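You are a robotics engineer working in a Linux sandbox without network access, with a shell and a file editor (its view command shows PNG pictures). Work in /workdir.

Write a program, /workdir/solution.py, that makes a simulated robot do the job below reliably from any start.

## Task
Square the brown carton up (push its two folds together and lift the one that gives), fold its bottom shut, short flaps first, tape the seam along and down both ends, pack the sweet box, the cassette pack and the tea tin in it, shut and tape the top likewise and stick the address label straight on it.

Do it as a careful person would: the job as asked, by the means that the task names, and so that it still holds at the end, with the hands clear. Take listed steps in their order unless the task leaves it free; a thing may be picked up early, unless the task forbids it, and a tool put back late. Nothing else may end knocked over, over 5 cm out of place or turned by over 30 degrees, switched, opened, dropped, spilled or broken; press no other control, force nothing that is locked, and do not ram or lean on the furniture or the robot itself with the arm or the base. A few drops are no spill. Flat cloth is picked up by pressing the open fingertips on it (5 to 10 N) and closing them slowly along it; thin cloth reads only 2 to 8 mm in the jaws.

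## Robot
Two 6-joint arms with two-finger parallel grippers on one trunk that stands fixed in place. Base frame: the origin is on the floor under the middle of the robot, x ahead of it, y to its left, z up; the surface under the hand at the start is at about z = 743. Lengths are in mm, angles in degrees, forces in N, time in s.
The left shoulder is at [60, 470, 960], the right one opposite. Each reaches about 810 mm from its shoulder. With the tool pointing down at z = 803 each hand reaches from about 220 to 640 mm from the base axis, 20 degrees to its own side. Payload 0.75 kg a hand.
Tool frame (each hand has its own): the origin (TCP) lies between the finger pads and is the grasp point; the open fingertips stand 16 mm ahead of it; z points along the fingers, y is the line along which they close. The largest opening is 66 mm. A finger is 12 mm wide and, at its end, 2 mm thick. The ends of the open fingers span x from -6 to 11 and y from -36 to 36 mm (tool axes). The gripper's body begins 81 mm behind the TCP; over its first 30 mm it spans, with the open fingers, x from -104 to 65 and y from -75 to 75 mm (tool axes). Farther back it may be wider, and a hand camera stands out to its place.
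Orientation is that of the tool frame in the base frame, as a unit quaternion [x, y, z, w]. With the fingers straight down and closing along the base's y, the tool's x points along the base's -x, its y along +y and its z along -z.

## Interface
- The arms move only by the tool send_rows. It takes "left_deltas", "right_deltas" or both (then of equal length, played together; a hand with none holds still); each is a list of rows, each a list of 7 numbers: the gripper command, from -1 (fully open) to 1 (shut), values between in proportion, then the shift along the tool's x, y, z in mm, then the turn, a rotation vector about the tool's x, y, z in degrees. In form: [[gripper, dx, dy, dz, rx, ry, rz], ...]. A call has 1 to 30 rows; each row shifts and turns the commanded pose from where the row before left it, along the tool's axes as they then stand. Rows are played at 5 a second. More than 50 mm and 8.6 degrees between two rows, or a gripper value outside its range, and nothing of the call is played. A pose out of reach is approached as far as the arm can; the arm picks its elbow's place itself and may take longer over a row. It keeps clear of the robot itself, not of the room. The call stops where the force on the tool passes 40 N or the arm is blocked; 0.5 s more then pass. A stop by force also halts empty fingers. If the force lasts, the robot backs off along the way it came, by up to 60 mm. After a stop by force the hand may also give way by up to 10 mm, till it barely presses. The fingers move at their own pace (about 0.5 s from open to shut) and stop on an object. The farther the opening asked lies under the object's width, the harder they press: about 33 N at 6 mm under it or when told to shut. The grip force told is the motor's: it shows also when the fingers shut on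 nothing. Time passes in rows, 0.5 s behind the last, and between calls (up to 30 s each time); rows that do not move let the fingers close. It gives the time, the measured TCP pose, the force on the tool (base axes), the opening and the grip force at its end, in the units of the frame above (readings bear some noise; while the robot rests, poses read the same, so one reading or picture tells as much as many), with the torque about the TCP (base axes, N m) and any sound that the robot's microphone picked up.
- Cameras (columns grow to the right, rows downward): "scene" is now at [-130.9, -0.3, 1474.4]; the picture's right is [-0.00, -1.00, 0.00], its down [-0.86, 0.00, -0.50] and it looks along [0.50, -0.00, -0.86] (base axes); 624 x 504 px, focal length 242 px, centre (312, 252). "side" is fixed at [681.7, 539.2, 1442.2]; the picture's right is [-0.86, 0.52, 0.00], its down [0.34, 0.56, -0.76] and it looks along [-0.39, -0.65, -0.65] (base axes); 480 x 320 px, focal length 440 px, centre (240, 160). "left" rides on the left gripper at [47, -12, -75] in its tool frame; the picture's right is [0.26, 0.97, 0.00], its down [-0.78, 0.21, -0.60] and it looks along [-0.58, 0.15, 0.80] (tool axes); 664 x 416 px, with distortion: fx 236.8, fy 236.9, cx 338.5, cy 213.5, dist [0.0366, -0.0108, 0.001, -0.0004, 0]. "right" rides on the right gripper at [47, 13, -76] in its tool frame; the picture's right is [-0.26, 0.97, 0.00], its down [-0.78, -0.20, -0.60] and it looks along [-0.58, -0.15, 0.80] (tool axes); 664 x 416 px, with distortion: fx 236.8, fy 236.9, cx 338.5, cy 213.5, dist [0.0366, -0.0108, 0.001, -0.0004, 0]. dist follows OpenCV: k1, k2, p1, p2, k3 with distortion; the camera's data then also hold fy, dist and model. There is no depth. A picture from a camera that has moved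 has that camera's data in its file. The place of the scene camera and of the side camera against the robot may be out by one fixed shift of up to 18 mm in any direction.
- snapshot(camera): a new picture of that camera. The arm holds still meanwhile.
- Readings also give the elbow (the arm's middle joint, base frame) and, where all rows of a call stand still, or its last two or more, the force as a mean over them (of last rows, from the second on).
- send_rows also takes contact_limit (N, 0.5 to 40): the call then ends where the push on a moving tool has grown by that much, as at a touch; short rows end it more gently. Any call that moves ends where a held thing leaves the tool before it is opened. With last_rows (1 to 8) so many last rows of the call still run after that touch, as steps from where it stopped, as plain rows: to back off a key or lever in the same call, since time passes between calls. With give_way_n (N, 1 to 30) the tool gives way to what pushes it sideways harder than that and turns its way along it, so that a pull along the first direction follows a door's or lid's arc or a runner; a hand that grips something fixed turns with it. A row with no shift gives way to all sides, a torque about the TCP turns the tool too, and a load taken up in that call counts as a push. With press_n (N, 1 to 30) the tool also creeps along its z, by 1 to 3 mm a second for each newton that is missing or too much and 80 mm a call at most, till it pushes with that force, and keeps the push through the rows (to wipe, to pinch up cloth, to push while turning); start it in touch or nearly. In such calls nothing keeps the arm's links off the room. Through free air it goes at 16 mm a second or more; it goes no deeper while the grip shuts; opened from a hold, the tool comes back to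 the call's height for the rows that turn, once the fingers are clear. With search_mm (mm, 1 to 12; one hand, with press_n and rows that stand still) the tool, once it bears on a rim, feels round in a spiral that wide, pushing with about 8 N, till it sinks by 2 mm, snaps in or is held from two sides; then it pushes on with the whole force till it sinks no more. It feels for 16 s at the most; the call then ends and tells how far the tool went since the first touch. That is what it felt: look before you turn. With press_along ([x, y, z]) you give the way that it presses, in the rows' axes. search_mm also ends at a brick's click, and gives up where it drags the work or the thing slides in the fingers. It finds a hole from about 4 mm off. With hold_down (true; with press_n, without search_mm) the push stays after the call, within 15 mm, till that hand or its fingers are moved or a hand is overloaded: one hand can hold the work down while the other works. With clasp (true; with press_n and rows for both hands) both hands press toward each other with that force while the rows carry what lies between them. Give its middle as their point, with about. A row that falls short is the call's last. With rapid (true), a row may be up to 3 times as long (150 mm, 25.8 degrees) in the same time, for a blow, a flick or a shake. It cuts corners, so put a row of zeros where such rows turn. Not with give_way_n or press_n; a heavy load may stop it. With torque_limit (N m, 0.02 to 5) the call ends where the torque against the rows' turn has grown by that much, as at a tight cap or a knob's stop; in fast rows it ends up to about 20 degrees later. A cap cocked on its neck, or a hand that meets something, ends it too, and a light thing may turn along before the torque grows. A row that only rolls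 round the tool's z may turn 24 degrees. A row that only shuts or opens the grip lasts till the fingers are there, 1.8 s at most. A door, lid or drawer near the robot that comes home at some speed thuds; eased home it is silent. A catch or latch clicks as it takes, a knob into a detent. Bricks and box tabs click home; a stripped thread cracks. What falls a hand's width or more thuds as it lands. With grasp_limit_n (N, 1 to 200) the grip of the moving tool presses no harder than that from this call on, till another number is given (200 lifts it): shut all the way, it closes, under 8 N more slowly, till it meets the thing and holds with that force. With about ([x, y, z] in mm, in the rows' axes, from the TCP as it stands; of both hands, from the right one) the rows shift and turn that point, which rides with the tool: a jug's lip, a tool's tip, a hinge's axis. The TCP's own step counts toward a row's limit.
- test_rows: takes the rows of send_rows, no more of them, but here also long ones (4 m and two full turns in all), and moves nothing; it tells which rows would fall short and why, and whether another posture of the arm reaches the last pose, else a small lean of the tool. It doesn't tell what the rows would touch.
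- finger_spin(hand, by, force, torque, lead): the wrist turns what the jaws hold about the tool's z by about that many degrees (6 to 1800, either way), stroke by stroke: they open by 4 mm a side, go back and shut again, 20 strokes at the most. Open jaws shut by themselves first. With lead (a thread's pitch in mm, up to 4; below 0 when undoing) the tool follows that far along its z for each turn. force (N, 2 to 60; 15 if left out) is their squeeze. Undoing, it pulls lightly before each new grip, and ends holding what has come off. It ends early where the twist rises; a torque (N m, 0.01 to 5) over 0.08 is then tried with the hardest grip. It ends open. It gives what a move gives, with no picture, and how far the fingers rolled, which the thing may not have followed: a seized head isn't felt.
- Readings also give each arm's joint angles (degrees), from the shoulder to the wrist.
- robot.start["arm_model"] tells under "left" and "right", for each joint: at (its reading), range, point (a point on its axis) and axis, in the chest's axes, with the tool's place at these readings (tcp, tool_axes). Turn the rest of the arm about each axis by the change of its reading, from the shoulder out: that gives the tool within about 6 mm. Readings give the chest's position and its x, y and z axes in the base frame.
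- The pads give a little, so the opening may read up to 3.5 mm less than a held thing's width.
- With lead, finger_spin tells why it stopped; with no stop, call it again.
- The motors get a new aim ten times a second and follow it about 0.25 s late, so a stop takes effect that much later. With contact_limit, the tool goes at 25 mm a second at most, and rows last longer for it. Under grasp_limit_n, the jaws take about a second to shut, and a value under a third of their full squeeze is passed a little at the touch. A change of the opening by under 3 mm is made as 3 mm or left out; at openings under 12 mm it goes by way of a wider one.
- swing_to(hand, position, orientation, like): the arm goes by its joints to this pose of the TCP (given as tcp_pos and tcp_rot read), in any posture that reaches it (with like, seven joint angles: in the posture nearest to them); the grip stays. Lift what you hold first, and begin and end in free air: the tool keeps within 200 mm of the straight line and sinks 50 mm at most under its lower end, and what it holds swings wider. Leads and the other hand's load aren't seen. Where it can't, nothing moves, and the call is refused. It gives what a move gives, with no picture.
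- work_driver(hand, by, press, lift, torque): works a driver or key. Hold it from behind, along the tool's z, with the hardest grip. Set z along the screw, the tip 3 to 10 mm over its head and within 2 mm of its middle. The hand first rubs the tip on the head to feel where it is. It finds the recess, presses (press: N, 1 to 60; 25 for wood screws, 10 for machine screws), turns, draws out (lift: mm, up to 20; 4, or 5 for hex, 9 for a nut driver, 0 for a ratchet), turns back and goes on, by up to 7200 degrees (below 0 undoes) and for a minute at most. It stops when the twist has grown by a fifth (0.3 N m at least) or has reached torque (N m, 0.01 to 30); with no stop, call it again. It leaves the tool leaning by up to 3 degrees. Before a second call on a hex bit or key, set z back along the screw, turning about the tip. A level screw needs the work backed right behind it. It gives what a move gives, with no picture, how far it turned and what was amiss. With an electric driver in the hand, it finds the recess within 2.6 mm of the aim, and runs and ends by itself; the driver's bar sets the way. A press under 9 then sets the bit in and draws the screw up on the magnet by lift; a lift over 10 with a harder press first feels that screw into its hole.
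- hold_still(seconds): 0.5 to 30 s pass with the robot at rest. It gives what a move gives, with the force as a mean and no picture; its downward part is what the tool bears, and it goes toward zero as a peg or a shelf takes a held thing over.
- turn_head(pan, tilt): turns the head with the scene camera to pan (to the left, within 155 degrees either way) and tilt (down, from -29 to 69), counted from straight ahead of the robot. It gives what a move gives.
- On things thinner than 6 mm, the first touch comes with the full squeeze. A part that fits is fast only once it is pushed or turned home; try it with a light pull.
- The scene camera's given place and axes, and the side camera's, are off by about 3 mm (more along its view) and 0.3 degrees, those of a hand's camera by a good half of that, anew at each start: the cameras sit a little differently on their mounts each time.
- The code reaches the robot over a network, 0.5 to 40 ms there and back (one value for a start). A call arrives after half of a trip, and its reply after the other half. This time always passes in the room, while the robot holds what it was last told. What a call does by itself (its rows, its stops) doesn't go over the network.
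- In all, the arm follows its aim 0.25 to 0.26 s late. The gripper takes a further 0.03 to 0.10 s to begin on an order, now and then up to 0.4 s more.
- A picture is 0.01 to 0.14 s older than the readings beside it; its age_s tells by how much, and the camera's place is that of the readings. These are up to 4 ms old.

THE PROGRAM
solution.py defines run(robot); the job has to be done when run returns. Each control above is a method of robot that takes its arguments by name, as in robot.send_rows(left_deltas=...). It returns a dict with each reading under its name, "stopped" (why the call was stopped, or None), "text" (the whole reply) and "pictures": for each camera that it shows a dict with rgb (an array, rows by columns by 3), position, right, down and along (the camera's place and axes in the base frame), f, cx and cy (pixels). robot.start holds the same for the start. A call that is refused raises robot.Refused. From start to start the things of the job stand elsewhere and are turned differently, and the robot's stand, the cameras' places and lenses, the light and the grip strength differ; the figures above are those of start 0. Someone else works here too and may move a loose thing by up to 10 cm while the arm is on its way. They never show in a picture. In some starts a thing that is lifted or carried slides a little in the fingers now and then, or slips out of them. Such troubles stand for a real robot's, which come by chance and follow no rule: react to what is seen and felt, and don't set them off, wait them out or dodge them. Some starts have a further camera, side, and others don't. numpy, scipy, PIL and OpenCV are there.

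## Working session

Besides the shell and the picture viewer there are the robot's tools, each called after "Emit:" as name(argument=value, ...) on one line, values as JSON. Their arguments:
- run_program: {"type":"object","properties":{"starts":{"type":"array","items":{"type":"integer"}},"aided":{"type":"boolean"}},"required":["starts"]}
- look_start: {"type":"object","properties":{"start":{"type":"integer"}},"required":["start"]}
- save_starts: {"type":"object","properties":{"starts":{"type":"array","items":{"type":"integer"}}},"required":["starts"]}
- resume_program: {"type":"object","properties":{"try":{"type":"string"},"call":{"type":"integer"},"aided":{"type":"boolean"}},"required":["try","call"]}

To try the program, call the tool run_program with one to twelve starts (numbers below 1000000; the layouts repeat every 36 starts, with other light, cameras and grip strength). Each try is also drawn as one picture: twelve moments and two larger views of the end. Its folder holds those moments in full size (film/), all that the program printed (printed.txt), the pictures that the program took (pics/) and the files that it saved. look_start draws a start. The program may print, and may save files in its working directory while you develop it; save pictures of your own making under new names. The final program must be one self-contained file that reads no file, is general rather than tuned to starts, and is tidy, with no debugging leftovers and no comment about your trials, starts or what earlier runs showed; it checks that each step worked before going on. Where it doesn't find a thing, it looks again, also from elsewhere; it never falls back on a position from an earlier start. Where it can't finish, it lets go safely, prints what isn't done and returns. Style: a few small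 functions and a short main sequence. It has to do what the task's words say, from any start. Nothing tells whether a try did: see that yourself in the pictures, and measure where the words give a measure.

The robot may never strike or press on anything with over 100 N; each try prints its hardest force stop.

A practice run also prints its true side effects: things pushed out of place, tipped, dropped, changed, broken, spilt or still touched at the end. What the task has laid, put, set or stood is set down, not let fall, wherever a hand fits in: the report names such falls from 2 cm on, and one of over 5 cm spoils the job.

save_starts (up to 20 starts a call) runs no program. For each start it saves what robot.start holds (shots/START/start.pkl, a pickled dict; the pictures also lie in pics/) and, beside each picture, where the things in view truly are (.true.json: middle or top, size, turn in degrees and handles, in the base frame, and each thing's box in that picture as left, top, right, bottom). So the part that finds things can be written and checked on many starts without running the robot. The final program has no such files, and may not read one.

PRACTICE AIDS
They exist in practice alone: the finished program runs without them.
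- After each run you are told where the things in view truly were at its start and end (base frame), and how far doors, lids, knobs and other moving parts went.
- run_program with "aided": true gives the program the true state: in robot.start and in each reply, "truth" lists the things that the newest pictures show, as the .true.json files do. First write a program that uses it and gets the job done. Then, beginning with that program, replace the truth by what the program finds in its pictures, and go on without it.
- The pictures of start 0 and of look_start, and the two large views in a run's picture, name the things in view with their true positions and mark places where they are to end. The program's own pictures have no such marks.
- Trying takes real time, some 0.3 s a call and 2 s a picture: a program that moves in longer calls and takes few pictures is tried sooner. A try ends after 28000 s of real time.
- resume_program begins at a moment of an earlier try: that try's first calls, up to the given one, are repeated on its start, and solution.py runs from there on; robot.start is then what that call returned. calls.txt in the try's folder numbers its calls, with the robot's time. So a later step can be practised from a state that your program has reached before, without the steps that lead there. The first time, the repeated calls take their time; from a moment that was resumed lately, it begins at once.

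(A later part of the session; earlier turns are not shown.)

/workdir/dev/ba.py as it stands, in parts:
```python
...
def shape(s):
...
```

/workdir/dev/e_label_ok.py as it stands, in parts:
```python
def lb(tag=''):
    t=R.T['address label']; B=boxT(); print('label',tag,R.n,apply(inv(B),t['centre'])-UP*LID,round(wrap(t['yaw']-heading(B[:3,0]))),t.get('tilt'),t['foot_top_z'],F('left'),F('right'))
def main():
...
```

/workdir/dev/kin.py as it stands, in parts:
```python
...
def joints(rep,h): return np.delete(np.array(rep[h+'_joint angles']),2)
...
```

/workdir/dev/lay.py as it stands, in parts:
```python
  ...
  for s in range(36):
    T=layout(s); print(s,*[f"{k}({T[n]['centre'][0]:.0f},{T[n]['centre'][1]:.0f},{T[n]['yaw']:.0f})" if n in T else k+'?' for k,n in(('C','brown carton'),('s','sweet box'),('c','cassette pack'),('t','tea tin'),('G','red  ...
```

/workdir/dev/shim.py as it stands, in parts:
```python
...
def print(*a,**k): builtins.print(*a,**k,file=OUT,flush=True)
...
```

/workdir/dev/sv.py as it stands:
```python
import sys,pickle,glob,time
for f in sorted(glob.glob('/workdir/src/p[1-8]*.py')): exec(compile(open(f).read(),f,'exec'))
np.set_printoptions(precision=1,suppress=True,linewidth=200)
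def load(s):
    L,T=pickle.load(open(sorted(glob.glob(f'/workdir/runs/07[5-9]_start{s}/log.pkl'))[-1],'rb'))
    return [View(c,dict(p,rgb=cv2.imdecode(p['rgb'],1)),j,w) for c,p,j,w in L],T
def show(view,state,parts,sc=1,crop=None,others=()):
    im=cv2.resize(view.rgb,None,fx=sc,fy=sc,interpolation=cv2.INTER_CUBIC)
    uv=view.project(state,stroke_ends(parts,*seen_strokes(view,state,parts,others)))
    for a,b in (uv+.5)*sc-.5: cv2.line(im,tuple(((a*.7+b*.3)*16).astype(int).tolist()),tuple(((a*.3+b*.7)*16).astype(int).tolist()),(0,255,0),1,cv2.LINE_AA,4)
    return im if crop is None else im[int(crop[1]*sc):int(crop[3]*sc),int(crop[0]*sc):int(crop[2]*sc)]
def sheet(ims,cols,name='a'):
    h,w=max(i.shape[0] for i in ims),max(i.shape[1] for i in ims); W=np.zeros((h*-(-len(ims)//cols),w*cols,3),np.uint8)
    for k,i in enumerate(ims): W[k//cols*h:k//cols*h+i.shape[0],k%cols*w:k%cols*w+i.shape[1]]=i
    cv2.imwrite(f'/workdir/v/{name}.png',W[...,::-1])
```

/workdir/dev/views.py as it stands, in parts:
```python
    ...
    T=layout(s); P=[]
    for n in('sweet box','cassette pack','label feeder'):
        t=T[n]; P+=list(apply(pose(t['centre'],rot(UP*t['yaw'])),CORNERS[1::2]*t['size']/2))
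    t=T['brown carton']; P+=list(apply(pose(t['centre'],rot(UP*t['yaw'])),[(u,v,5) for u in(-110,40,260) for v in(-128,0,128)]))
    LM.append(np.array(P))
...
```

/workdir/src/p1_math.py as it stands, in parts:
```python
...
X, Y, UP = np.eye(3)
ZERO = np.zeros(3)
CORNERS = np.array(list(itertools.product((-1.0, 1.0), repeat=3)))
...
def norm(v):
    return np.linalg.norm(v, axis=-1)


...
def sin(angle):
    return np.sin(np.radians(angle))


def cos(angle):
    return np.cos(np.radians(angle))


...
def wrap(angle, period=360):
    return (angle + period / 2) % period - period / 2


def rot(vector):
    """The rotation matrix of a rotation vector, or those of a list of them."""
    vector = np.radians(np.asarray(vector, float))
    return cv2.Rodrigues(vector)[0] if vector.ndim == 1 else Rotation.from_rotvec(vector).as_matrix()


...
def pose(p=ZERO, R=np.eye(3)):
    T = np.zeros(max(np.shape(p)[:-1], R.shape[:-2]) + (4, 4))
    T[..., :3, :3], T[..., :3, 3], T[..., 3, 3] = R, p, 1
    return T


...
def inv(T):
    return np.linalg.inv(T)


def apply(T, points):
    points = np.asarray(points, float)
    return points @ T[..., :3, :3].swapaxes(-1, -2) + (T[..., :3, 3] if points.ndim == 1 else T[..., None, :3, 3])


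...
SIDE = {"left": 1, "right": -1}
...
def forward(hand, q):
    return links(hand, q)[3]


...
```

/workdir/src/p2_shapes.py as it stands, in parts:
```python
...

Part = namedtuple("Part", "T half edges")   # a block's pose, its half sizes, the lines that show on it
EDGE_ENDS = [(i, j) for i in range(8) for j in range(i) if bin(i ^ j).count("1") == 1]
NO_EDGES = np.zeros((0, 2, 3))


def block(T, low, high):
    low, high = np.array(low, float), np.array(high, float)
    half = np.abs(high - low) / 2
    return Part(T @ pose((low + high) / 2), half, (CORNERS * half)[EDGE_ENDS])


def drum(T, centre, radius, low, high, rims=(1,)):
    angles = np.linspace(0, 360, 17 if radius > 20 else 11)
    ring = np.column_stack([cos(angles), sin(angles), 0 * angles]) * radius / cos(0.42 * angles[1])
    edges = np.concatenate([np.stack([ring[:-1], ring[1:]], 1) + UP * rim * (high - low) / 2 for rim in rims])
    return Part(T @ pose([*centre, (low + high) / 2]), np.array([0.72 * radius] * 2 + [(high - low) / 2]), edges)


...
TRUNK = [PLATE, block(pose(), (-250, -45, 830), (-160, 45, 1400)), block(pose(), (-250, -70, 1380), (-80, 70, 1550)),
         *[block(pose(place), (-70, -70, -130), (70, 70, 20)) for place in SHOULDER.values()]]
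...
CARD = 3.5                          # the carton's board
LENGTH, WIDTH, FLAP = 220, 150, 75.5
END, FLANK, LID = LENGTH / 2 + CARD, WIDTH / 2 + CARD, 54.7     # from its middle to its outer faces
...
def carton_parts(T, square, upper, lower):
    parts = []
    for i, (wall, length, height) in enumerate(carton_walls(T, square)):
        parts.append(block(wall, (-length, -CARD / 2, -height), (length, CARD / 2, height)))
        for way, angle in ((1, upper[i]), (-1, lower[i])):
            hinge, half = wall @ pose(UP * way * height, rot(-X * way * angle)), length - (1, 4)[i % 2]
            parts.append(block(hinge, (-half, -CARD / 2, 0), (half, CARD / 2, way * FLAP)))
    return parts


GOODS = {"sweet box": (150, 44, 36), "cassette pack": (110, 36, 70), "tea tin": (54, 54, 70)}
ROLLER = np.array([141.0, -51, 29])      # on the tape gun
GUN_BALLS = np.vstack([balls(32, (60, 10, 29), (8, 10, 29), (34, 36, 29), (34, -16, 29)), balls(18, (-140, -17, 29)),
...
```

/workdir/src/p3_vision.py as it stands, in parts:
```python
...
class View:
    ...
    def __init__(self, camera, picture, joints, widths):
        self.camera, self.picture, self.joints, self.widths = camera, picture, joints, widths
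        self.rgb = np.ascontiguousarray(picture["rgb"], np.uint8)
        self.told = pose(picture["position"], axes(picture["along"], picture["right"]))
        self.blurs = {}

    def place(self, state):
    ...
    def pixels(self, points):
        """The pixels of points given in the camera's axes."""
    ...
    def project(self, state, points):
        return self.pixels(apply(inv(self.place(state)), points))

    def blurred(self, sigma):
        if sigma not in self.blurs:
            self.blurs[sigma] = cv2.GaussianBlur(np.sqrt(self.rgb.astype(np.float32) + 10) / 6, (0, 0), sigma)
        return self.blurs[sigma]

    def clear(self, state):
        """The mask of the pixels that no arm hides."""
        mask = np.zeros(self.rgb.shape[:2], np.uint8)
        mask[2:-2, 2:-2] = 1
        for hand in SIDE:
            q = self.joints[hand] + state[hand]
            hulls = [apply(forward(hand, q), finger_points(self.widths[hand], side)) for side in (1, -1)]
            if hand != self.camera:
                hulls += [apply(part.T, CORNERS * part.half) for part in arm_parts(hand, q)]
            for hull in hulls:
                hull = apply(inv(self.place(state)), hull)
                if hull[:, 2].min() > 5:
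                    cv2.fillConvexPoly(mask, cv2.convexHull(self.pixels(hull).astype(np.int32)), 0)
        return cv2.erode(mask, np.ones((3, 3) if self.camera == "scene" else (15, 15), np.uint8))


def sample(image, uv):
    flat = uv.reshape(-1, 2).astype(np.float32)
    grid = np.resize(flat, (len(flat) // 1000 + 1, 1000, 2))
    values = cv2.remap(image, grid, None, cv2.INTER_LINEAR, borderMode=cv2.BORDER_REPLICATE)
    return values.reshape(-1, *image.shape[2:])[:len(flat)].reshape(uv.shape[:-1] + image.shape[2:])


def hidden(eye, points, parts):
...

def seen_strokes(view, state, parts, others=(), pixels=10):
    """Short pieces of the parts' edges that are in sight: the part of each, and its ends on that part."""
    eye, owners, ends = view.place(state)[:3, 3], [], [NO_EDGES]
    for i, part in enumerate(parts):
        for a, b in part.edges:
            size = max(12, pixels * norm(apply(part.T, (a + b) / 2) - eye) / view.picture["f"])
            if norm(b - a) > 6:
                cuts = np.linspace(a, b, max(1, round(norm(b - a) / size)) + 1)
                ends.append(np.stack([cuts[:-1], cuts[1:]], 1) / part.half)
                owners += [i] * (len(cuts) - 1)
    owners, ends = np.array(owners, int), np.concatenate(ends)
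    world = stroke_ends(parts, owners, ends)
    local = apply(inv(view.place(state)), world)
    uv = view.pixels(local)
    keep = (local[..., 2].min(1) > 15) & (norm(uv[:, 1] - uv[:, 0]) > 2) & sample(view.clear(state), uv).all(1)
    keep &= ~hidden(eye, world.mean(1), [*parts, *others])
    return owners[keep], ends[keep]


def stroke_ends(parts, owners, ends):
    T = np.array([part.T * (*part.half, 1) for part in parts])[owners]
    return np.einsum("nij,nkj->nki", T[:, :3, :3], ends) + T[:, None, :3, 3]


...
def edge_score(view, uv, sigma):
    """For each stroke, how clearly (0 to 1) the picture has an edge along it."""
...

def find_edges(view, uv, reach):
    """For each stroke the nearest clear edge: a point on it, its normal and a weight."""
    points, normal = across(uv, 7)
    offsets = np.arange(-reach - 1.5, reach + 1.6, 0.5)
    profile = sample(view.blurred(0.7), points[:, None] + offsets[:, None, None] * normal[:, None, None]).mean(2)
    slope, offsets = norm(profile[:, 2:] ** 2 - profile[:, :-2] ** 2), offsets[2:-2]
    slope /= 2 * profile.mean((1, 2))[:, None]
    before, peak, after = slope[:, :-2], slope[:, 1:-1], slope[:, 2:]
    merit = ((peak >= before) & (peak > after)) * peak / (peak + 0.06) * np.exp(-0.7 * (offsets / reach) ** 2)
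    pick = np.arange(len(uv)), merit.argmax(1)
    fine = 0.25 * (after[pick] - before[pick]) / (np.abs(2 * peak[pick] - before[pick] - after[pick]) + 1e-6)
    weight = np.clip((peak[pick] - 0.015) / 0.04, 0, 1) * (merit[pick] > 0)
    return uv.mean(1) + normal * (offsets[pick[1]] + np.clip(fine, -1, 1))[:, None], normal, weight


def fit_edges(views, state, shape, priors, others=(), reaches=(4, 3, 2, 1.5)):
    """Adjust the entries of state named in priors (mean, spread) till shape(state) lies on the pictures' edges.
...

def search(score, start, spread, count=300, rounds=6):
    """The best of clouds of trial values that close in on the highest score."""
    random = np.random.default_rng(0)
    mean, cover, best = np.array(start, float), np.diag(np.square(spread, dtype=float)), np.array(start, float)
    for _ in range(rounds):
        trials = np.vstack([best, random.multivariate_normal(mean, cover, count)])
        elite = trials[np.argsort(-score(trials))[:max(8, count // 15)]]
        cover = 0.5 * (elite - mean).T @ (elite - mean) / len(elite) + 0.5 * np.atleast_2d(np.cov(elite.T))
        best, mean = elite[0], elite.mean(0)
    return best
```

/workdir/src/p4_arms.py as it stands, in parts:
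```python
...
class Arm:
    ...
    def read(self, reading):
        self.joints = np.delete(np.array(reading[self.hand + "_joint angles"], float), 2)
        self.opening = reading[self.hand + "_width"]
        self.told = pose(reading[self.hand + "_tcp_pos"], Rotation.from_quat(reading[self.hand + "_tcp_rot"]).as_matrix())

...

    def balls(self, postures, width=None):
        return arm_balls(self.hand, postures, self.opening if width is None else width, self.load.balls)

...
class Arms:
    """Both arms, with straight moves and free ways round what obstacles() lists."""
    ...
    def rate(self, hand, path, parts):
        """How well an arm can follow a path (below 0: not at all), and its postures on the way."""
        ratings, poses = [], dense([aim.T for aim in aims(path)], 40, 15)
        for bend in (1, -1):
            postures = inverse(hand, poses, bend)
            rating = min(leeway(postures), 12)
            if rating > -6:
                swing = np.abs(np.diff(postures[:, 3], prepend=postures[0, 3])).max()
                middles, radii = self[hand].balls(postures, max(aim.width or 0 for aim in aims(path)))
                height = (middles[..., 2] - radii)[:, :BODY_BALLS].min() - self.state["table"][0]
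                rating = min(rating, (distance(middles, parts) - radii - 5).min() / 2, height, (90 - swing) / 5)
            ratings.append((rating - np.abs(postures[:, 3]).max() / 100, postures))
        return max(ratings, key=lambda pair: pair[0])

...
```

View /workdir/v/a.png

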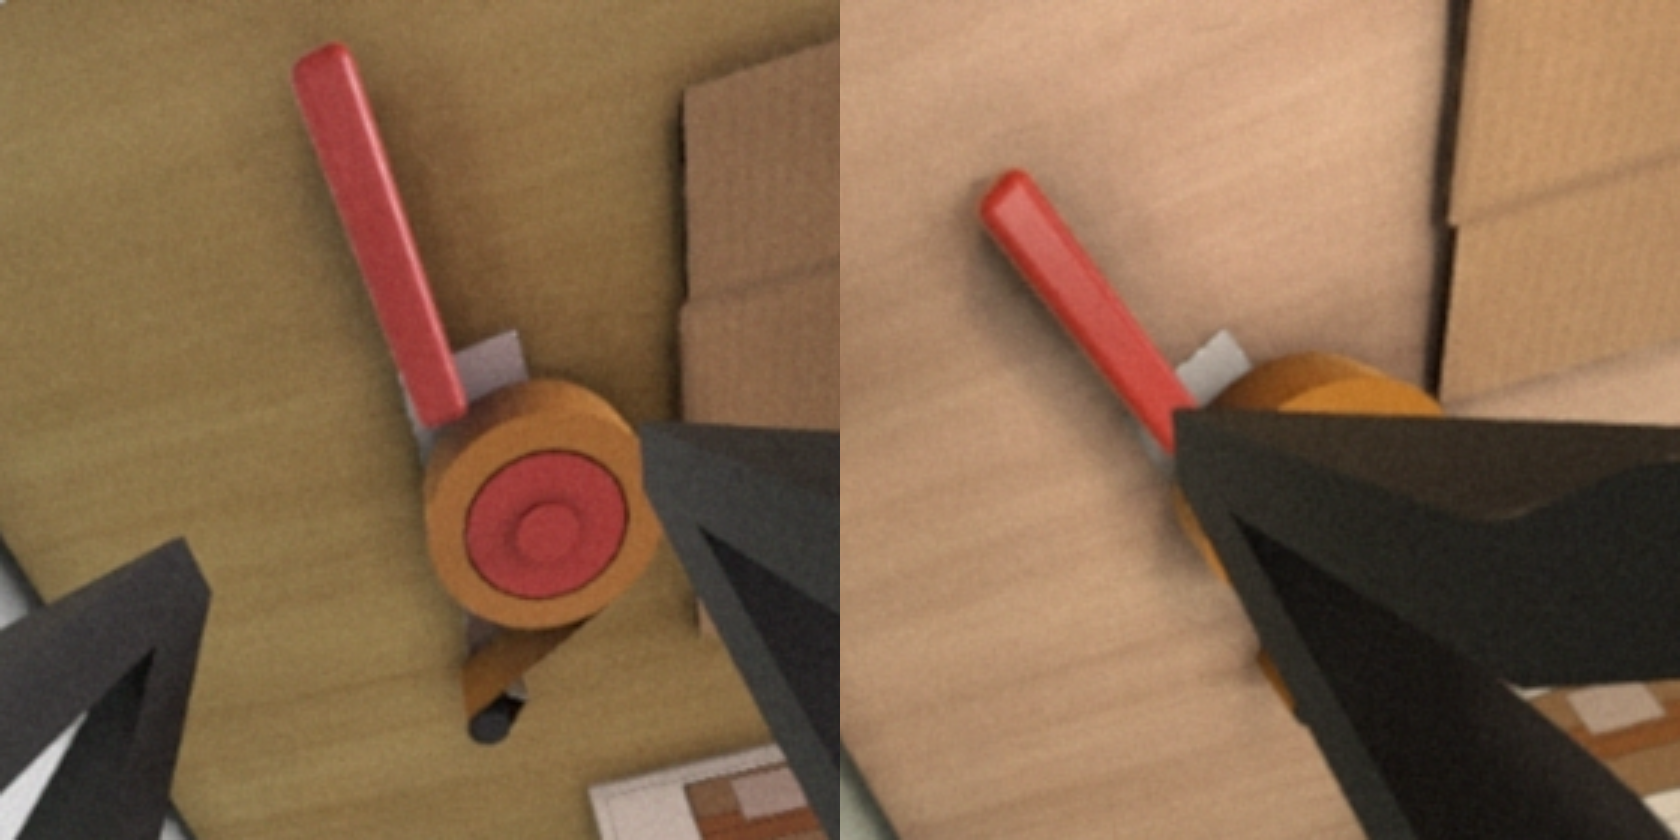

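```bash
cd /workdir && python3 - <<'EOF'
import re
p=open('src/p2_shapes.py').read()
p=p.replace('''Part = namedtuple("Part", "T half edges")   # a block's pose, its half sizes, the lines that show on it''','''# A block's pose, its half sizes, the lines that show on it, and its colour where that helps to find it.
Part = namedtuple("Part", "T half edges colour")''')
p=p.replace("def block(T, low, high):","def block(T, low, high, colour=None):").replace("(CORNERS * half)[EDGE_ENDS])","(CORNERS * half)[EDGE_ENDS], colour)")
a=p.index("def drum"); b=p.index("def balls")
p=p[:a]+'''def drum(T, centre, radius, low, high, colour=None, rims=(1,)):
    angles, half = np.linspace(0, 360, 17 if radius > 20 else 11), (high - low) / 2
    ring = np.column_stack([cos(angles), sin(angles), 0 * angles]) * radius / cos(0.42 * angles[1])
    edges = np.concatenate([np.stack([ring[:-1], ring[1:]], 1) + UP * rim * half for rim in rims])
    return Part(T @ pose([*centre, low + half]), np.array([0.8 * radius, 0.8 * radius, half]), edges, colour)


'''+p[b:]
p+='''PURPLE, BLUE, GREEN, RED, ORANGE, BLACK, WHITE = ((95, 48, 80), (45, 78, 130), (65, 105, 58), (175, 58, 48),
                                                  (180, 112, 45), (52, 50, 48), (205, 192, 178))
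SHAPES = {
    "sweet box": lambda T: [block(T, (-75, -22, 0), (75, 22, 36), PURPLE)],
    "cassette pack": lambda T: [block(T, (-55, -18, 0), (55, 18, 70), BLUE)],
    "tea tin": lambda T: [drum(T, (0, 0), 27, 0, 70, GREEN, (1, -1))],
    "tape gun": lambda T: [block(T, (-154, -28.5, 15.5), (-26, -6.5, 42.5), RED), drum(T, (33.5, 9), 38.5, 52, 52.5, RED),
                           drum(T, (33.5, 9), 54, 3, 52.5), drum(T, ROLLER[:2], 12, 3, 53)],
    "feeder": lambda T: [block(T, (-59.5, -51, 0), (59.5, 57, 73), BLACK), block(T, (-30, -84, 74.4), (30, 6, 74.5), WHITE)],
    "leaflet": lambda T: [block(T @ pose(Y * -96.5, rot(X * 54)), (-210, 0, -0.5), (210, 328, 0))],
}
'''
open('src/p2_shapes.py','w').write(p)

p=open('src/p3_vision.py').read()
p=p.replace('''        self.blurs = {}
''','''        self.blurs, self.mask = {}, None
''')
p=p.replace('''        """The mask of the pixels that no arm hides."""
''','''        """The mask of the pixels that no arm hides."""
        if self.mask is not None:
            return self.mask
''').replace('''        return cv2.erode(mask, np.ones((3, 3) if self.camera == "scene" else (15, 15), np.uint8))''','''        self.mask = cv2.erode(mask, np.ones((3, 3) if self.camera == "scene" else (15, 15), np.uint8))
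        return self.mask''')
p=p.replace("def seen_strokes(view, state, parts, others=(), pixels=10):","def seen_strokes(view, state, parts, others=(), pixels=10, masked=True):")
p=p.replace('''    keep = (local[..., 2].min(1) > 15) & (norm(uv[:, 1] - uv[:, 0]) > 2) & sample(view.clear(state), uv).all(1)
    keep &= ~hidden(eye, world.mean(1), [*parts, *others])
''','''    keep = (local[..., 2].min(1) > 15) & (norm(uv[:, 1] - uv[:, 0]) > 2) & ~hidden(eye, world.mean(1), [*parts, *others])
    if masked:
        keep &= sample(view.clear(state), uv).all(1)
''')
p=p.replace('''def find_edges(''','''def likeness(view, uv, colour):
    """How like the colour (0 to 1) these pixels are, in any light."""
    ratio = 2 * np.log(sample(view.blurred(0.7), uv) * 6 / np.sqrt(np.add(colour, 10)))
    light = ratio.mean(-1, keepdims=True)
    return np.exp(-((ratio - light) ** 2).sum(-1) / 0.09 - light[..., 0] ** 2 / 0.6)


def find_edges(''')
p=p.replace('''def search(''','''def match(view, state, parts, others, shifts, blur):
    """How well (0 to 1) the parts match the picture by edges and colour when they are moved by each of the shifts."""
    painted = [likeness(view, view.project(state, apply(part.T, 0.6 * CORNERS * part.half) + shifts[:, None]), part.colour)
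               for part in parts if part.colour]
    colours = np.mean(painted, (0, 2)) if painted else np.ones(len(shifts))
    likely = np.argsort(-colours)[:150 if painted else None]
    ends = stroke_ends(parts, *seen_strokes(view, state, parts, others, 9 * blur, masked=False))
    uv = view.project(state, ends[::len(ends) // 120 + 1] + shifts[likely, None, None])
    clear, scores = sample(view.clear(state), uv).all(-1), np.zeros(len(shifts))
    scores[likely] = (edge_score(view, uv, blur) * clear).sum(1) / (clear.sum(1) + 0.1 * clear.shape[1] + 1)
    return scores * np.sqrt(colours)


def search(''')
open('src/p3_vision.py','w').write(p)
EOF
cat > src/p5_cell.py <<'EOF'
# ---------------------------------------------------------------- what is known of the work

PARK = np.array([-10, -35, 125, 0, 70, 0.0])
SURVEY = np.array([[0, -5, 105, 0, 80, 0], [0, -15, 115, 40, 80, -60], [5, 0, 135, 75, 65, 40], [25, 15, 90, 45, 70, 90],
                   [50, 30, 70, 0, 65, -100], [70, 0, 110, -20, 40, -10], [75, -10, 138, -70, 45, 60],
                   [10, -15, 140, -100, -45, -90.0]])
TURNS = {"table": range(-126, -10, 2), "leaflet": range(-135, -10, 4), "carton": range(-135, -10, 3), "feeder": range(-180, 1, 12),
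         "tape gun": range(-180, 180, 8), "sweet box": range(0, 180, 10), "cassette pack": range(0, 180, 10), "tea tin": [0]}


def grid(x, y, step):
    """Level shifts of up to so much either way."""
    return np.array([(*place, 0) for place in itertools.product(*(np.arange(-(r // step), r // step + 1) * step for r in (x, y)))], float)


class Cell:
    """The table and the things on it. Their state is x, y, turn and height; that of the arms and cameras is their error."""

    def __init__(self, robot):
        self.robot = robot
        self.state = {name: np.zeros(6) for name in ("left", "right", "left camera", "right camera", "scene camera")}
        self.state.update(table=np.array([550, -200, -90, 741.0]), size=np.array([1150, 650.0]), square=np.array([2.0]), flaps=np.zeros(4))
        self.lying, self.lower = True, 0
        self.arms = Arms(robot, self.state, self.obstacles)

    def frame(self, name, place=None):
        x, y, turned, height = self.state[name] if place is None else (*place, 0)[:4]
        T = pose((x, y, height + (name != "table") * self.state["table"][3]), rot(UP * turned))
        if name != "carton":
            return T
        if self.lying:
            return T @ pose(UP * (WIDTH / 2 * sin(self.state["square"][0]) + CARD), rot(X * 90))
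        return T @ pose(UP * (LID if self.lower else 53.5 + FLAP))

    def parts(self, name, place=None):
        T = self.frame(name, place)
        if name == "table":
            return [block(T, (*-self.state["size"] / 2, -25), (*self.state["size"] / 2, 0))]
        if name == "carton":
            return carton_parts(T, self.state["square"][0], self.state["flaps"], [self.lower] * 4)
        return SHAPES[name](T)

    def obstacles(self, *but):
        return TRUNK + [part for name in TURNS if name in self.state and name not in but for part in self.parts(name)]

    def fit(self, views, names, spreads, reaches=(4, 3, 2, 1.5)):
        priors = {name: (self.state[name] * (len(spread) < 6), spread) for name, spread in spreads.items()}
        return fit_edges(views, self.state, lambda _: [part for name in names for part in self.parts(name)],
                         priors, self.obstacles("table", *names), reaches)

    def find(self, view, name, middle, shifts, turns, height=0):
        """Search a picture for a thing. Gives how well the best place matches."""
        state, found = self.state, []
        for turned in turns:
            state[name] = np.array([*middle, turned, height], float)
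            scores = match(view, state, self.parts(name), (), shifts, 1.5)
            found.append((scores.max(), state[name] + [*shifts[scores.argmax()], 0]))
        fitted = []
        for _, state[name] in sorted(found, key=lambda pair: -pair[0])[:4]:
            self.fit([view], [name], {name: (20, 20, 8 * (name != "tea tin"), 0)})
            fitted.append((match(view, state, self.parts(name), self.obstacles("table", name), ZERO[None], 0.7)[0], state[name]))
        score, state[name] = max(fitted, key=lambda pair: pair[0])
        return score
EOF
cat > /tmp/a.py <<'EOF'
exec(open('/workdir/dev/sv.py').read())
TN={'tape gun':'red tape gun','feeder':'label feeder','carton':'brown carton'}
def tru(T,n):
    t=T.get(TN.get(n,n)); 
    if t is None: return np.full(3,np.nan)
    return np.array([*(np.array(t['centre'])+(n=='carton')*75*rot(UP*t['yaw'])[:,0])[:2],t['yaw']])
ims=[]
for s in range(12):
    V,T=load(s); v=V[0]
    class Rb: start=pickle.load(open(f'/workdir/shots/{s}/start.pkl','rb'))
    C=Cell(Rb); out=[]; t0=time.time()
    for n in TURNS:
        sc=C.find(v,n,(550,-200),grid(*((150,250) if n=='table' else (350,680)),12),TURNS[n],741*(n=='table')); e=C.state[n][:3]-tru(T,n); e[2]=wrap(e[2],180 if n in GOODS else 360)*(n!='tea tin'); out.append(f'{n[:4]} {sc:.2f} {e.round()}'.replace('. ',' ').replace('  ',' '))
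        if n=='table': C.fit([v],[n],{n:(20,20,3,0),'size':(50,50)},(8,6,4,3,2)); out[-1]=f"{sc:.2f} {C.state[n][:3].round()} {C.state['size'].round()}"
    print(s,*out,round(time.time()-t0)); ims.append(show(v,C.state,C.obstacles()[5:],1.2,(60,70,590,330)))
sheet(ims,3)
EOF
sed -i 's/self.state\["table"\]\[0\]/self.state["table"][-1]/' src/p4_arms.py; export OMP_NUM_THREADS=1; timeout 550 python3 /tmp/a.py
```

```text
0 0.44 [556.  -7. -90.] [1141.  674.] leaf 0.60 [-18  7 -0.] cart 0.44 [510 -78 89.] feed 0.65 [ 8 7 -1.] tape 0.62 [12 -8 -0.] swee 0.59 [3 6 0.] cass 0.45 [3 7 0.] tea 0.63 [ 4 10 0.] 21
1 0.49 [ 573. -154.  -81.] [1181.  665.] leaf 0.61 [-27 -15 -0.] cart 0.49 [418 49 -25.] feed 0.64 [12 -9 -0.] tape 0.67 [ 17 -12  1.] swee 0.62 [ 9 -10 -0.] cass 0.50 [ 8 -10 -0.] tea 0.57 [ 8 -10 -0.] 22
2 0.55 [ 600. -169.  -99.] [1178.  705.] leaf 0.62 [-28  8  1.] cart 0.44 [430 79 -7.] feed 0.71 [ 5 4 -1.] tape 0.64 [ 6 -4 -0.] swee 0.57 [2 2 0.] cass 0.45 [ 2 11 10.] tea 0.60 [2 3 0.] 20
3 0.61 [ 564. -338.  -89.] [1170.  665.] leaf 0.56 [-36 -2 -1.] cart 0.49 [339 -24 -13.] feed 0.62 [ 5 -5 -1.] tape 0.65 [ 6 -7 0.] swee 0.66 [ 3 -6 0.] cass 0.52 [ 2 -6 1.] tea 0.53 [ 2 -6 0.] 22
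4 0.47 [ 571. -346.  -89.] [1186.  681.] leaf 0.63 [-18 -10 -1.] cart 0.45 [379 -18 -2.] feed 0.69 [10 -8 -1.] tape 0.58 [ 9 -19 -2.] swee 0.55 [ 3 -8 -1.] cass 0.47 [ 7 -5 -0.] tea 0.56 [ 4 -5 0.] 23
5 0.49 [ 608. -103.  -83.] [1164.  696.] leaf 0.55 [12 -6 1.] cart 0.52 [351 18 -30.] feed 0.67 [ 6 -9 0.] tape 0.52 [13 -6 -2.] swee 0.55 [ 8 -11 -1.] cass 0.53 [ 6 -12  0.] tea 0.61 [ 5 -12 -0.] 20
6 0.63 [ 600. -193.  -92.] [1145.  687.] leaf 0.48 [-550 -397  76.] cart 0.48 [393 -23 24.] feed 0.69 [-3 1 0.] tape 0.62 [ 1 12 -0.] swee 0.62 [ 2 -2 -0.] cass 0.64 [-1 -1 1.] tea 0.57 [-1 1 -0.] 23
7 0.56 [ 615. -118.  -91.] [1164.  697.] leaf 0.51 [-264 -414  75.] cart 0.54 [340 -20  2.] feed 0.68 [-12 -1 -0.] tape 0.57 [-10  1 -1.] swee 0.50 [-12  0 -1.] cass 0.58 [-11 -1 -1.] tea 0.56 [-12 -1  0.] 24
8 0.55 [ 578. -311.  -95.] [1163.  702.] leaf 0.61 [-38 -7 -0.] cart 0.52 [447 -85 18.] feed 0.68 [ 7 -12 -1.] tape 0.60 [ 6 -10 -1.] swee 0.65 [ 5 -11 -1.] cass 0.59 [ 5 -10  2.] tea 0.56 [ 4 -12 -0.] 20
9 0.39 [ 563. -430.  -91.] [1143.  654.] leaf 0.53 [-353 -484  94.] cart 0.43 [ 35 352 -18.] feed 0.66 [26 -7 -1.] tape 0.62 [ 27 -28 -2.] swee 0.54 [17 -7 1.] cass 0.41 [19 -2 -1.] tea 0.50 [18 -6 0.] 23
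10 0.49 [ 536.  -14. -127.] [1152.  629.] leaf 0.43 [nan nan nan] cart 0.53 [ 3 13 1.] feed 0.63 [ 3 15 0.] tape 0.16 [nan nan nan] swee 0.63 [ 1 10 1.] cass 0.54 [-2 13 -1.] tea 0.63 [-2 11 0.] 21
11 0.53 [600. -19. -87.] [1172.  664.] leaf 0.44 [-165 -500  75.] cart 0.43 [478 64 16.] feed 0.65 [13 -4 -0.] tape 0.50 [18 -7 0.] swee 0.63 [11 -5 0.] cass 0.42 [15 -4 8.] tea 0.54 [12 -5 -0.] 20
```

View /workdir/v/a.png

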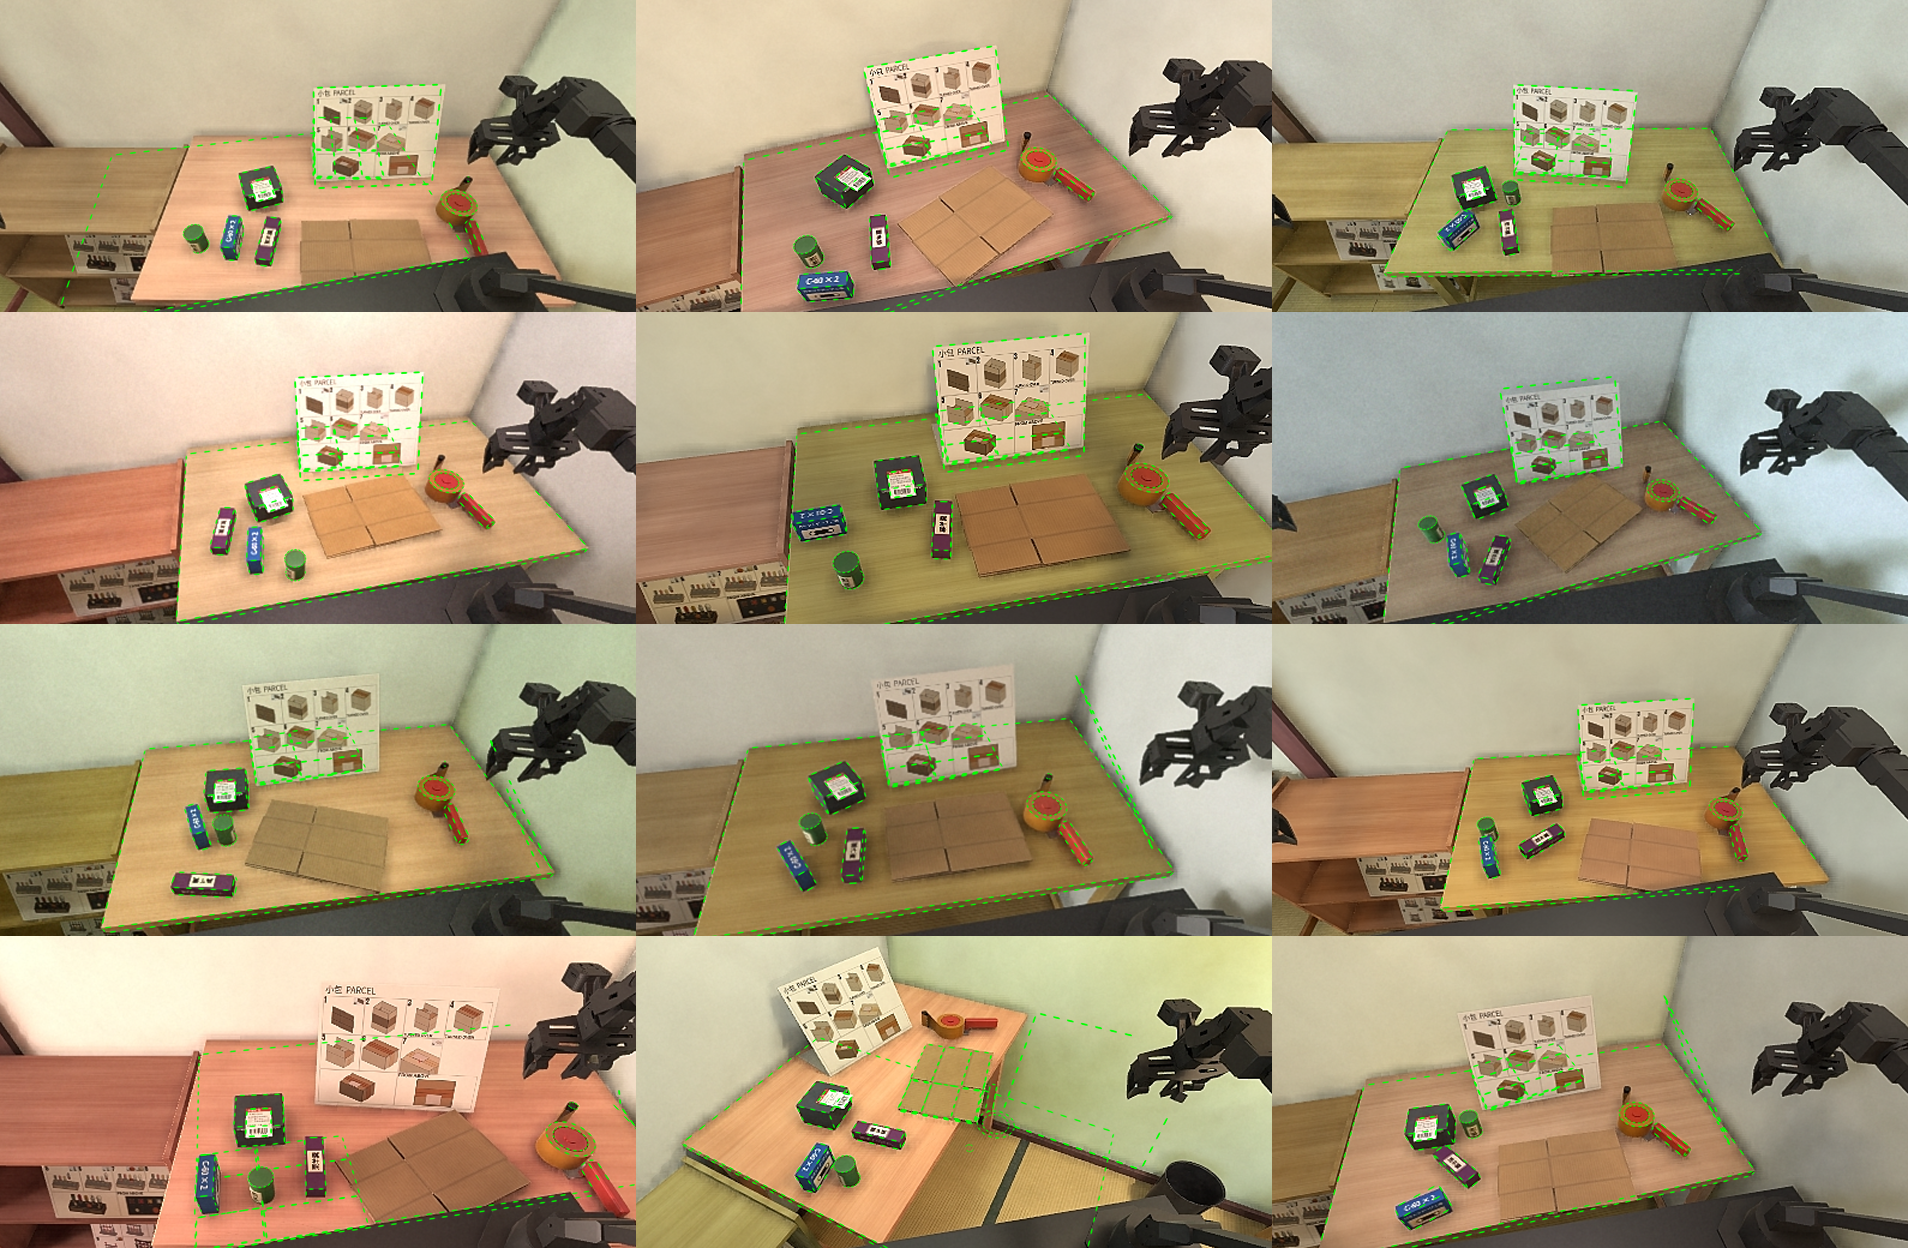

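```bash
cd /workdir && python3 - <<'EOF'
p=open('src/p2_shapes.py').read()
a=p.index("PURPLE, BLUE"); b=p.index("SHAPES = {")
p=p[:a]+p[b:]
p=p.replace('''NO_EDGES = np.zeros((0, 2, 3))
''','''NO_EDGES = np.zeros((0, 2, 3))
PURPLE, BLUE, GREEN, RED = (95, 48, 80), (45, 78, 130), (65, 105, 58), (175, 58, 48)
BROWN, BLACK, WHITE = (165, 120, 78), (52, 50, 48), (205, 188, 168)
''')
p=p.replace("(length, CARD / 2, height)))","(length, CARD / 2, height), BROWN))").replace("way * FLAP)))","way * FLAP), BROWN))").replace("(210, 328, 0))","(210, 328, 0), WHITE)")
open('src/p2_shapes.py','w').write(p)
p=open('src/p3_vision.py').read()
a=p.index("    painted = [likeness"); b=p.index("    ends = stroke_ends(parts, *seen")
p=p[:a]+'''    colours = np.mean([likeness(view, view.project(state, apply(part.T, 0.75 * CORNERS * part.half) + shifts[:, None]), part.colour)
                       for part in parts if part.colour], (0, 2))
    likely = np.flatnonzero(colours >= 0.75 * colours.max())
'''+p[b:]
open('src/p3_vision.py','w').write(p)
p=open('src/p5_cell.py').read()
a=p.index("TURNS = "); b=p.index("def grid")
p=p[:a]+'''# Where the things are looked for: the middle of a region, its half sizes, and their turns.
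ANYWHERE = (480, -200), (300, 660)
REGIONS = {"sweet box": (*ANYWHERE, range(0, 180, 10)), "cassette pack": (*ANYWHERE, range(0, 180, 10)), "tea tin": (*ANYWHERE, [0]),
           "tape gun": (*ANYWHERE, range(-180, 180, 8)), "feeder": (*ANYWHERE, range(-180, 1, 12)),
           "carton": ((450, -200), (220, 320), range(-135, -40, 3)), "leaflet": ((740, -250), (170, 350), range(-125, -55, 3)),
           "table": ((580, -230), (140, 330), range(-116, -64, 2))}


'''+p[b:]
p=p.replace("for name in TURNS","for name in REGIONS").replace("[1150, 650.0]","[1165, 680.0]").replace('''(*self.state["size"] / 2, 0))]''','''(*self.state["size"] / 2, 0), self.wood)]''').replace("self.lying, self.lower = True, 0","self.lying, self.lower, self.wood = True, 0, BROWN")
open('src/p5_cell.py','w').write(p)
EOF
cat >> dev/sv.py <<'EOF'
TN={'tape gun':'red tape gun','feeder':'label feeder','carton':'brown carton'}
def tru(T,n):
    t=T.get(TN.get(n,n))
    if t is None: return np.full(3,np.nan)
    return np.array([*(np.array(t['centre'])+(n=='carton')*75*rot(UP*t['yaw'])[:,0])[:2],t['yaw']])
def err(C,T,n): e=C.state[n][:3]-tru(T,n); e[2]=wrap(e[2],180 if n in GOODS else 360)*(n!='tea tin'); return e
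def f(a,d=0): return '('+' '.join(f'{x:.{d}f}' for x in np.ravel(a))+')'
def cell(s):
    class Rb: start=pickle.load(open(f'/workdir/shots/{s%36}/start.pkl','rb'))
    return Cell(Rb)
EOF
cat > /tmp/b.py <<'EOF'
exec(open('/workdir/dev/sv.py').read())
def align(C,hand,views):
    S=C.state; parts=[p for n in REGIONS if n!='table' for p in C.parts(n)]; 
    for blur,spread in((5,2.5),(2.5,1)):
        ends=[stroke_ends(parts,*seen_strokes(v,S,parts,TRUNK,6*blur)) for v in views]
        def score(D):
            tot=0
            for v,e in zip(views,ends):
                q=v.joints[hand]; P=inv(forward(hand,q+D)@inv(forward(hand,q))@v.told); e=e[::len(e)//100+1]
                if len(e): tot=tot+edge_score(v,v.pixels(apply(P,e.reshape(-1,3))).reshape(len(D),-1,2,2),blur).sum(1)
            return tot
        S[hand]=search(score,S[hand],np.array([.6,.4,.4,1,1,1])*spread,200,5)
ims=[]
for s in map(int,sys.argv[1:]):
    V,T=load(s); C=cell(s); S=C.state; t0=time.time(); N=[n for n in REGIONS if n!='table']
    for n in N: S[n]=np.r_[tru(T,n),0]
    S['table'][3]=T['sweet box']['foot_top_z'][0]
    for h in SIDE: align(C,h,[v for v in V if v.camera==h])
    a=f(S['left'],1)+f(S['right'],1)
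    C.fit(V[:1],N[:5],{'scene camera':(12,12,12,.3,.3,.3)},(7,5,3,2))
    S['L']=np.array([-96.5,54,210,328,0]); S['P']=np.array([175,630,833.5,772.]); S['G']=np.array([-154,-28.5,15.5,-26,-6.5,42.5,33.5,9,38.5,54,52.5,141,-51,12]); S['F']=np.array([59.5,-51,57,73,-84,74.5])
    def shape(S):
        l,p,g,F=S['L'],S['P'],S['G'],S['F']; T=C.frame('tape gun'); U=C.frame('feeder')
        return [x for n in(*GOODS,'carton') for x in C.parts(n)]+[block(C.frame('leaflet')@pose(Y*l[0],rot(X*l[1])),(-l[2],l[4],-.5),(l[2],l[3],0)),block(pose(),(-310,-p[1],p[3]),(p[0],p[1],p[2])),block(T,g[:3],g[3:6]),drum(T,g[6:8],g[8],g[10]-.5,g[10]),drum(T,g[6:8],g[9],3,g[10]),drum(T,g[11:13],g[13],3,53),block(U,(-F[0],F[1],0),(F[0],F[2],F[3])),block(U,(-30,F[4],F[5]-.1),(30,F[4]+90,F[5]))]
    pr={n:(S[n].copy(),(.4,.4,.4,0)) for n in N}; pr.update({n:(S[n].copy(),[10]*len(S[n])) for n in 'LPGF'}); pr['L'][1][4]=0
    pr.update({h:(np.zeros(6),[3]*6) for h in SIDE}); pr.update({h+' camera':(np.zeros(6),[2,2,2,.2,.2,.2]) for h in SIDE}); pr['scene camera']=(np.zeros(6),(12,12,12,.3,.3,.3))
    m=fit_edges(V[:-1],S,shape,pr,reaches=(10,8,5,4,3,2))
    print(s,round(m.mean(),2),a,'\n    ',*[f(S[k],1) for k in('left','right','scene camera','L','P')],'\n    ',f(S['G'],1),f(S['F'],1),round(time.time()-t0))
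EOF
export OMP_NUM_THREADS=1; (timeout 550 python3 /tmp/b.py 0 1 2 > /tmp/o1 2>&1 &  timeout 550 python3 /tmp/b.py 3 4 11 > /tmp/o2 2>&1; wait); cat /tmp/o1 /tmp/o2
```

```text
0 0.71 (-0.3 0.1 -0.2 -0.2 1.7 -0.2)(-1.4 -0.3 0.1 3.9 1.2 -2.3) 
     (-0.1 0.4 -0.2 -0.6 1.4 -0.8) (-1.4 -0.5 0.1 3.5 1.3 -2.7) (7.6 -7.7 -4.8 0.3 0.5 -0.1) (-94.1 61.3 211.2 302.3 0.0) (175.4 606.1 834.5 770.1) 
     (-153.0 -27.3 14.6 -26.2 -6.7 45.5 33.3 7.6 38.8 54.8 52.6 139.8 -52.4 14.0) (59.1 -50.9 56.3 73.6 -84.6 75.7) 7
1 0.65 (1.0 0.4 0.2 -2.7 -1.9 -3.9)(0.3 -0.5 0.5 -0.6 0.5 3.7) 
     (1.4 0.2 0.2 -2.9 -1.8 -3.4) (0.1 -0.1 0.0 -0.6 0.5 3.3) (-5.1 6.4 1.5 0.3 0.3 -0.0) (-94.0 61.4 210.8 302.0 0.0) (176.3 607.0 834.7 771.4) 
     (-152.7 -28.8 15.2 -24.9 -8.2 41.6 38.1 8.3 38.7 54.2 52.2 143.4 -51.0 12.3) (59.5 -49.0 58.8 73.1 -81.7 75.3) 7
2 0.67 (-0.0 -0.2 0.4 1.6 -0.3 -2.9)(-0.8 -0.0 0.2 0.2 1.9 -1.2) 
     (-0.4 0.0 0.3 1.4 -0.3 -3.6) (-0.6 0.8 -0.5 -0.0 1.9 -1.2) (-4.3 -3.6 0.3 0.2 -0.3 -0.1) (-90.9 61.6 213.4 302.7 0.0) (173.5 632.0 832.4 767.5) 
     (-158.1 -28.2 12.3 -29.6 -10.8 47.4 30.5 7.1 38.6 54.3 51.9 137.0 -53.0 12.0) (59.4 -48.7 58.2 73.7 -83.0 75.6) 7
3 0.71 (-0.2 0.2 -0.4 1.6 -0.8 -0.7)(-0.3 -0.2 0.5 1.9 -1.3 -0.1) 
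     (-0.2 -0.2 0.1 1.2 -0.9 -1.4) (-0.5 -0.4 0.6 1.8 -1.3 -0.8) (1.8 2.7 -2.8 0.2 0.2 0.1) (-91.6 61.6 209.1 300.3 0.0) (177.3 603.2 834.0 770.1) 
     (-152.4 -27.4 9.4 -23.4 -10.1 41.0 36.1 9.5 52.1 52.8 50.2 146.2 -50.8 11.9) (59.0 -49.3 58.1 72.9 -82.2 75.1) 7
4 0.64 (-0.0 -0.5 0.5 2.0 -2.5 5.6)(-0.4 -0.0 0.2 2.0 -2.0 1.8) 
     (-0.1 -0.9 0.9 1.9 -2.4 5.1) (-0.3 -0.1 0.2 2.1 -2.0 2.5) (11.2 3.7 -7.6 0.1 0.3 0.2) (-92.6 60.2 210.2 300.4 0.0) (179.0 601.5 835.1 772.0) 
     (-148.4 -28.0 14.9 -17.6 -6.4 41.5 42.1 6.2 38.5 53.7 47.2 138.0 -46.0 14.5) (58.8 -49.5 58.3 72.7 -82.0 74.4) 7
11 0.61 (0.4 1.0 -1.1 -0.5 1.9 -0.0)(-1.1 -0.5 -0.1 2.5 1.8 0.2) 
     (-0.0 0.3 -0.3 -0.7 1.5 -0.3) (-1.1 -0.5 -0.3 2.6 2.0 0.4) (-13.3 5.9 -1.8 0.1 -0.1 -0.2) (-88.7 61.8 211.8 302.6 0.0) (175.9 605.3 833.2 769.0) 
     (-151.6 -27.4 3.0 -22.0 -5.6 43.5 35.5 11.8 38.5 54.2 55.2 144.5 -50.6 11.9) (59.4 -49.6 58.6 73.8 -85.9 76.0) 7
```

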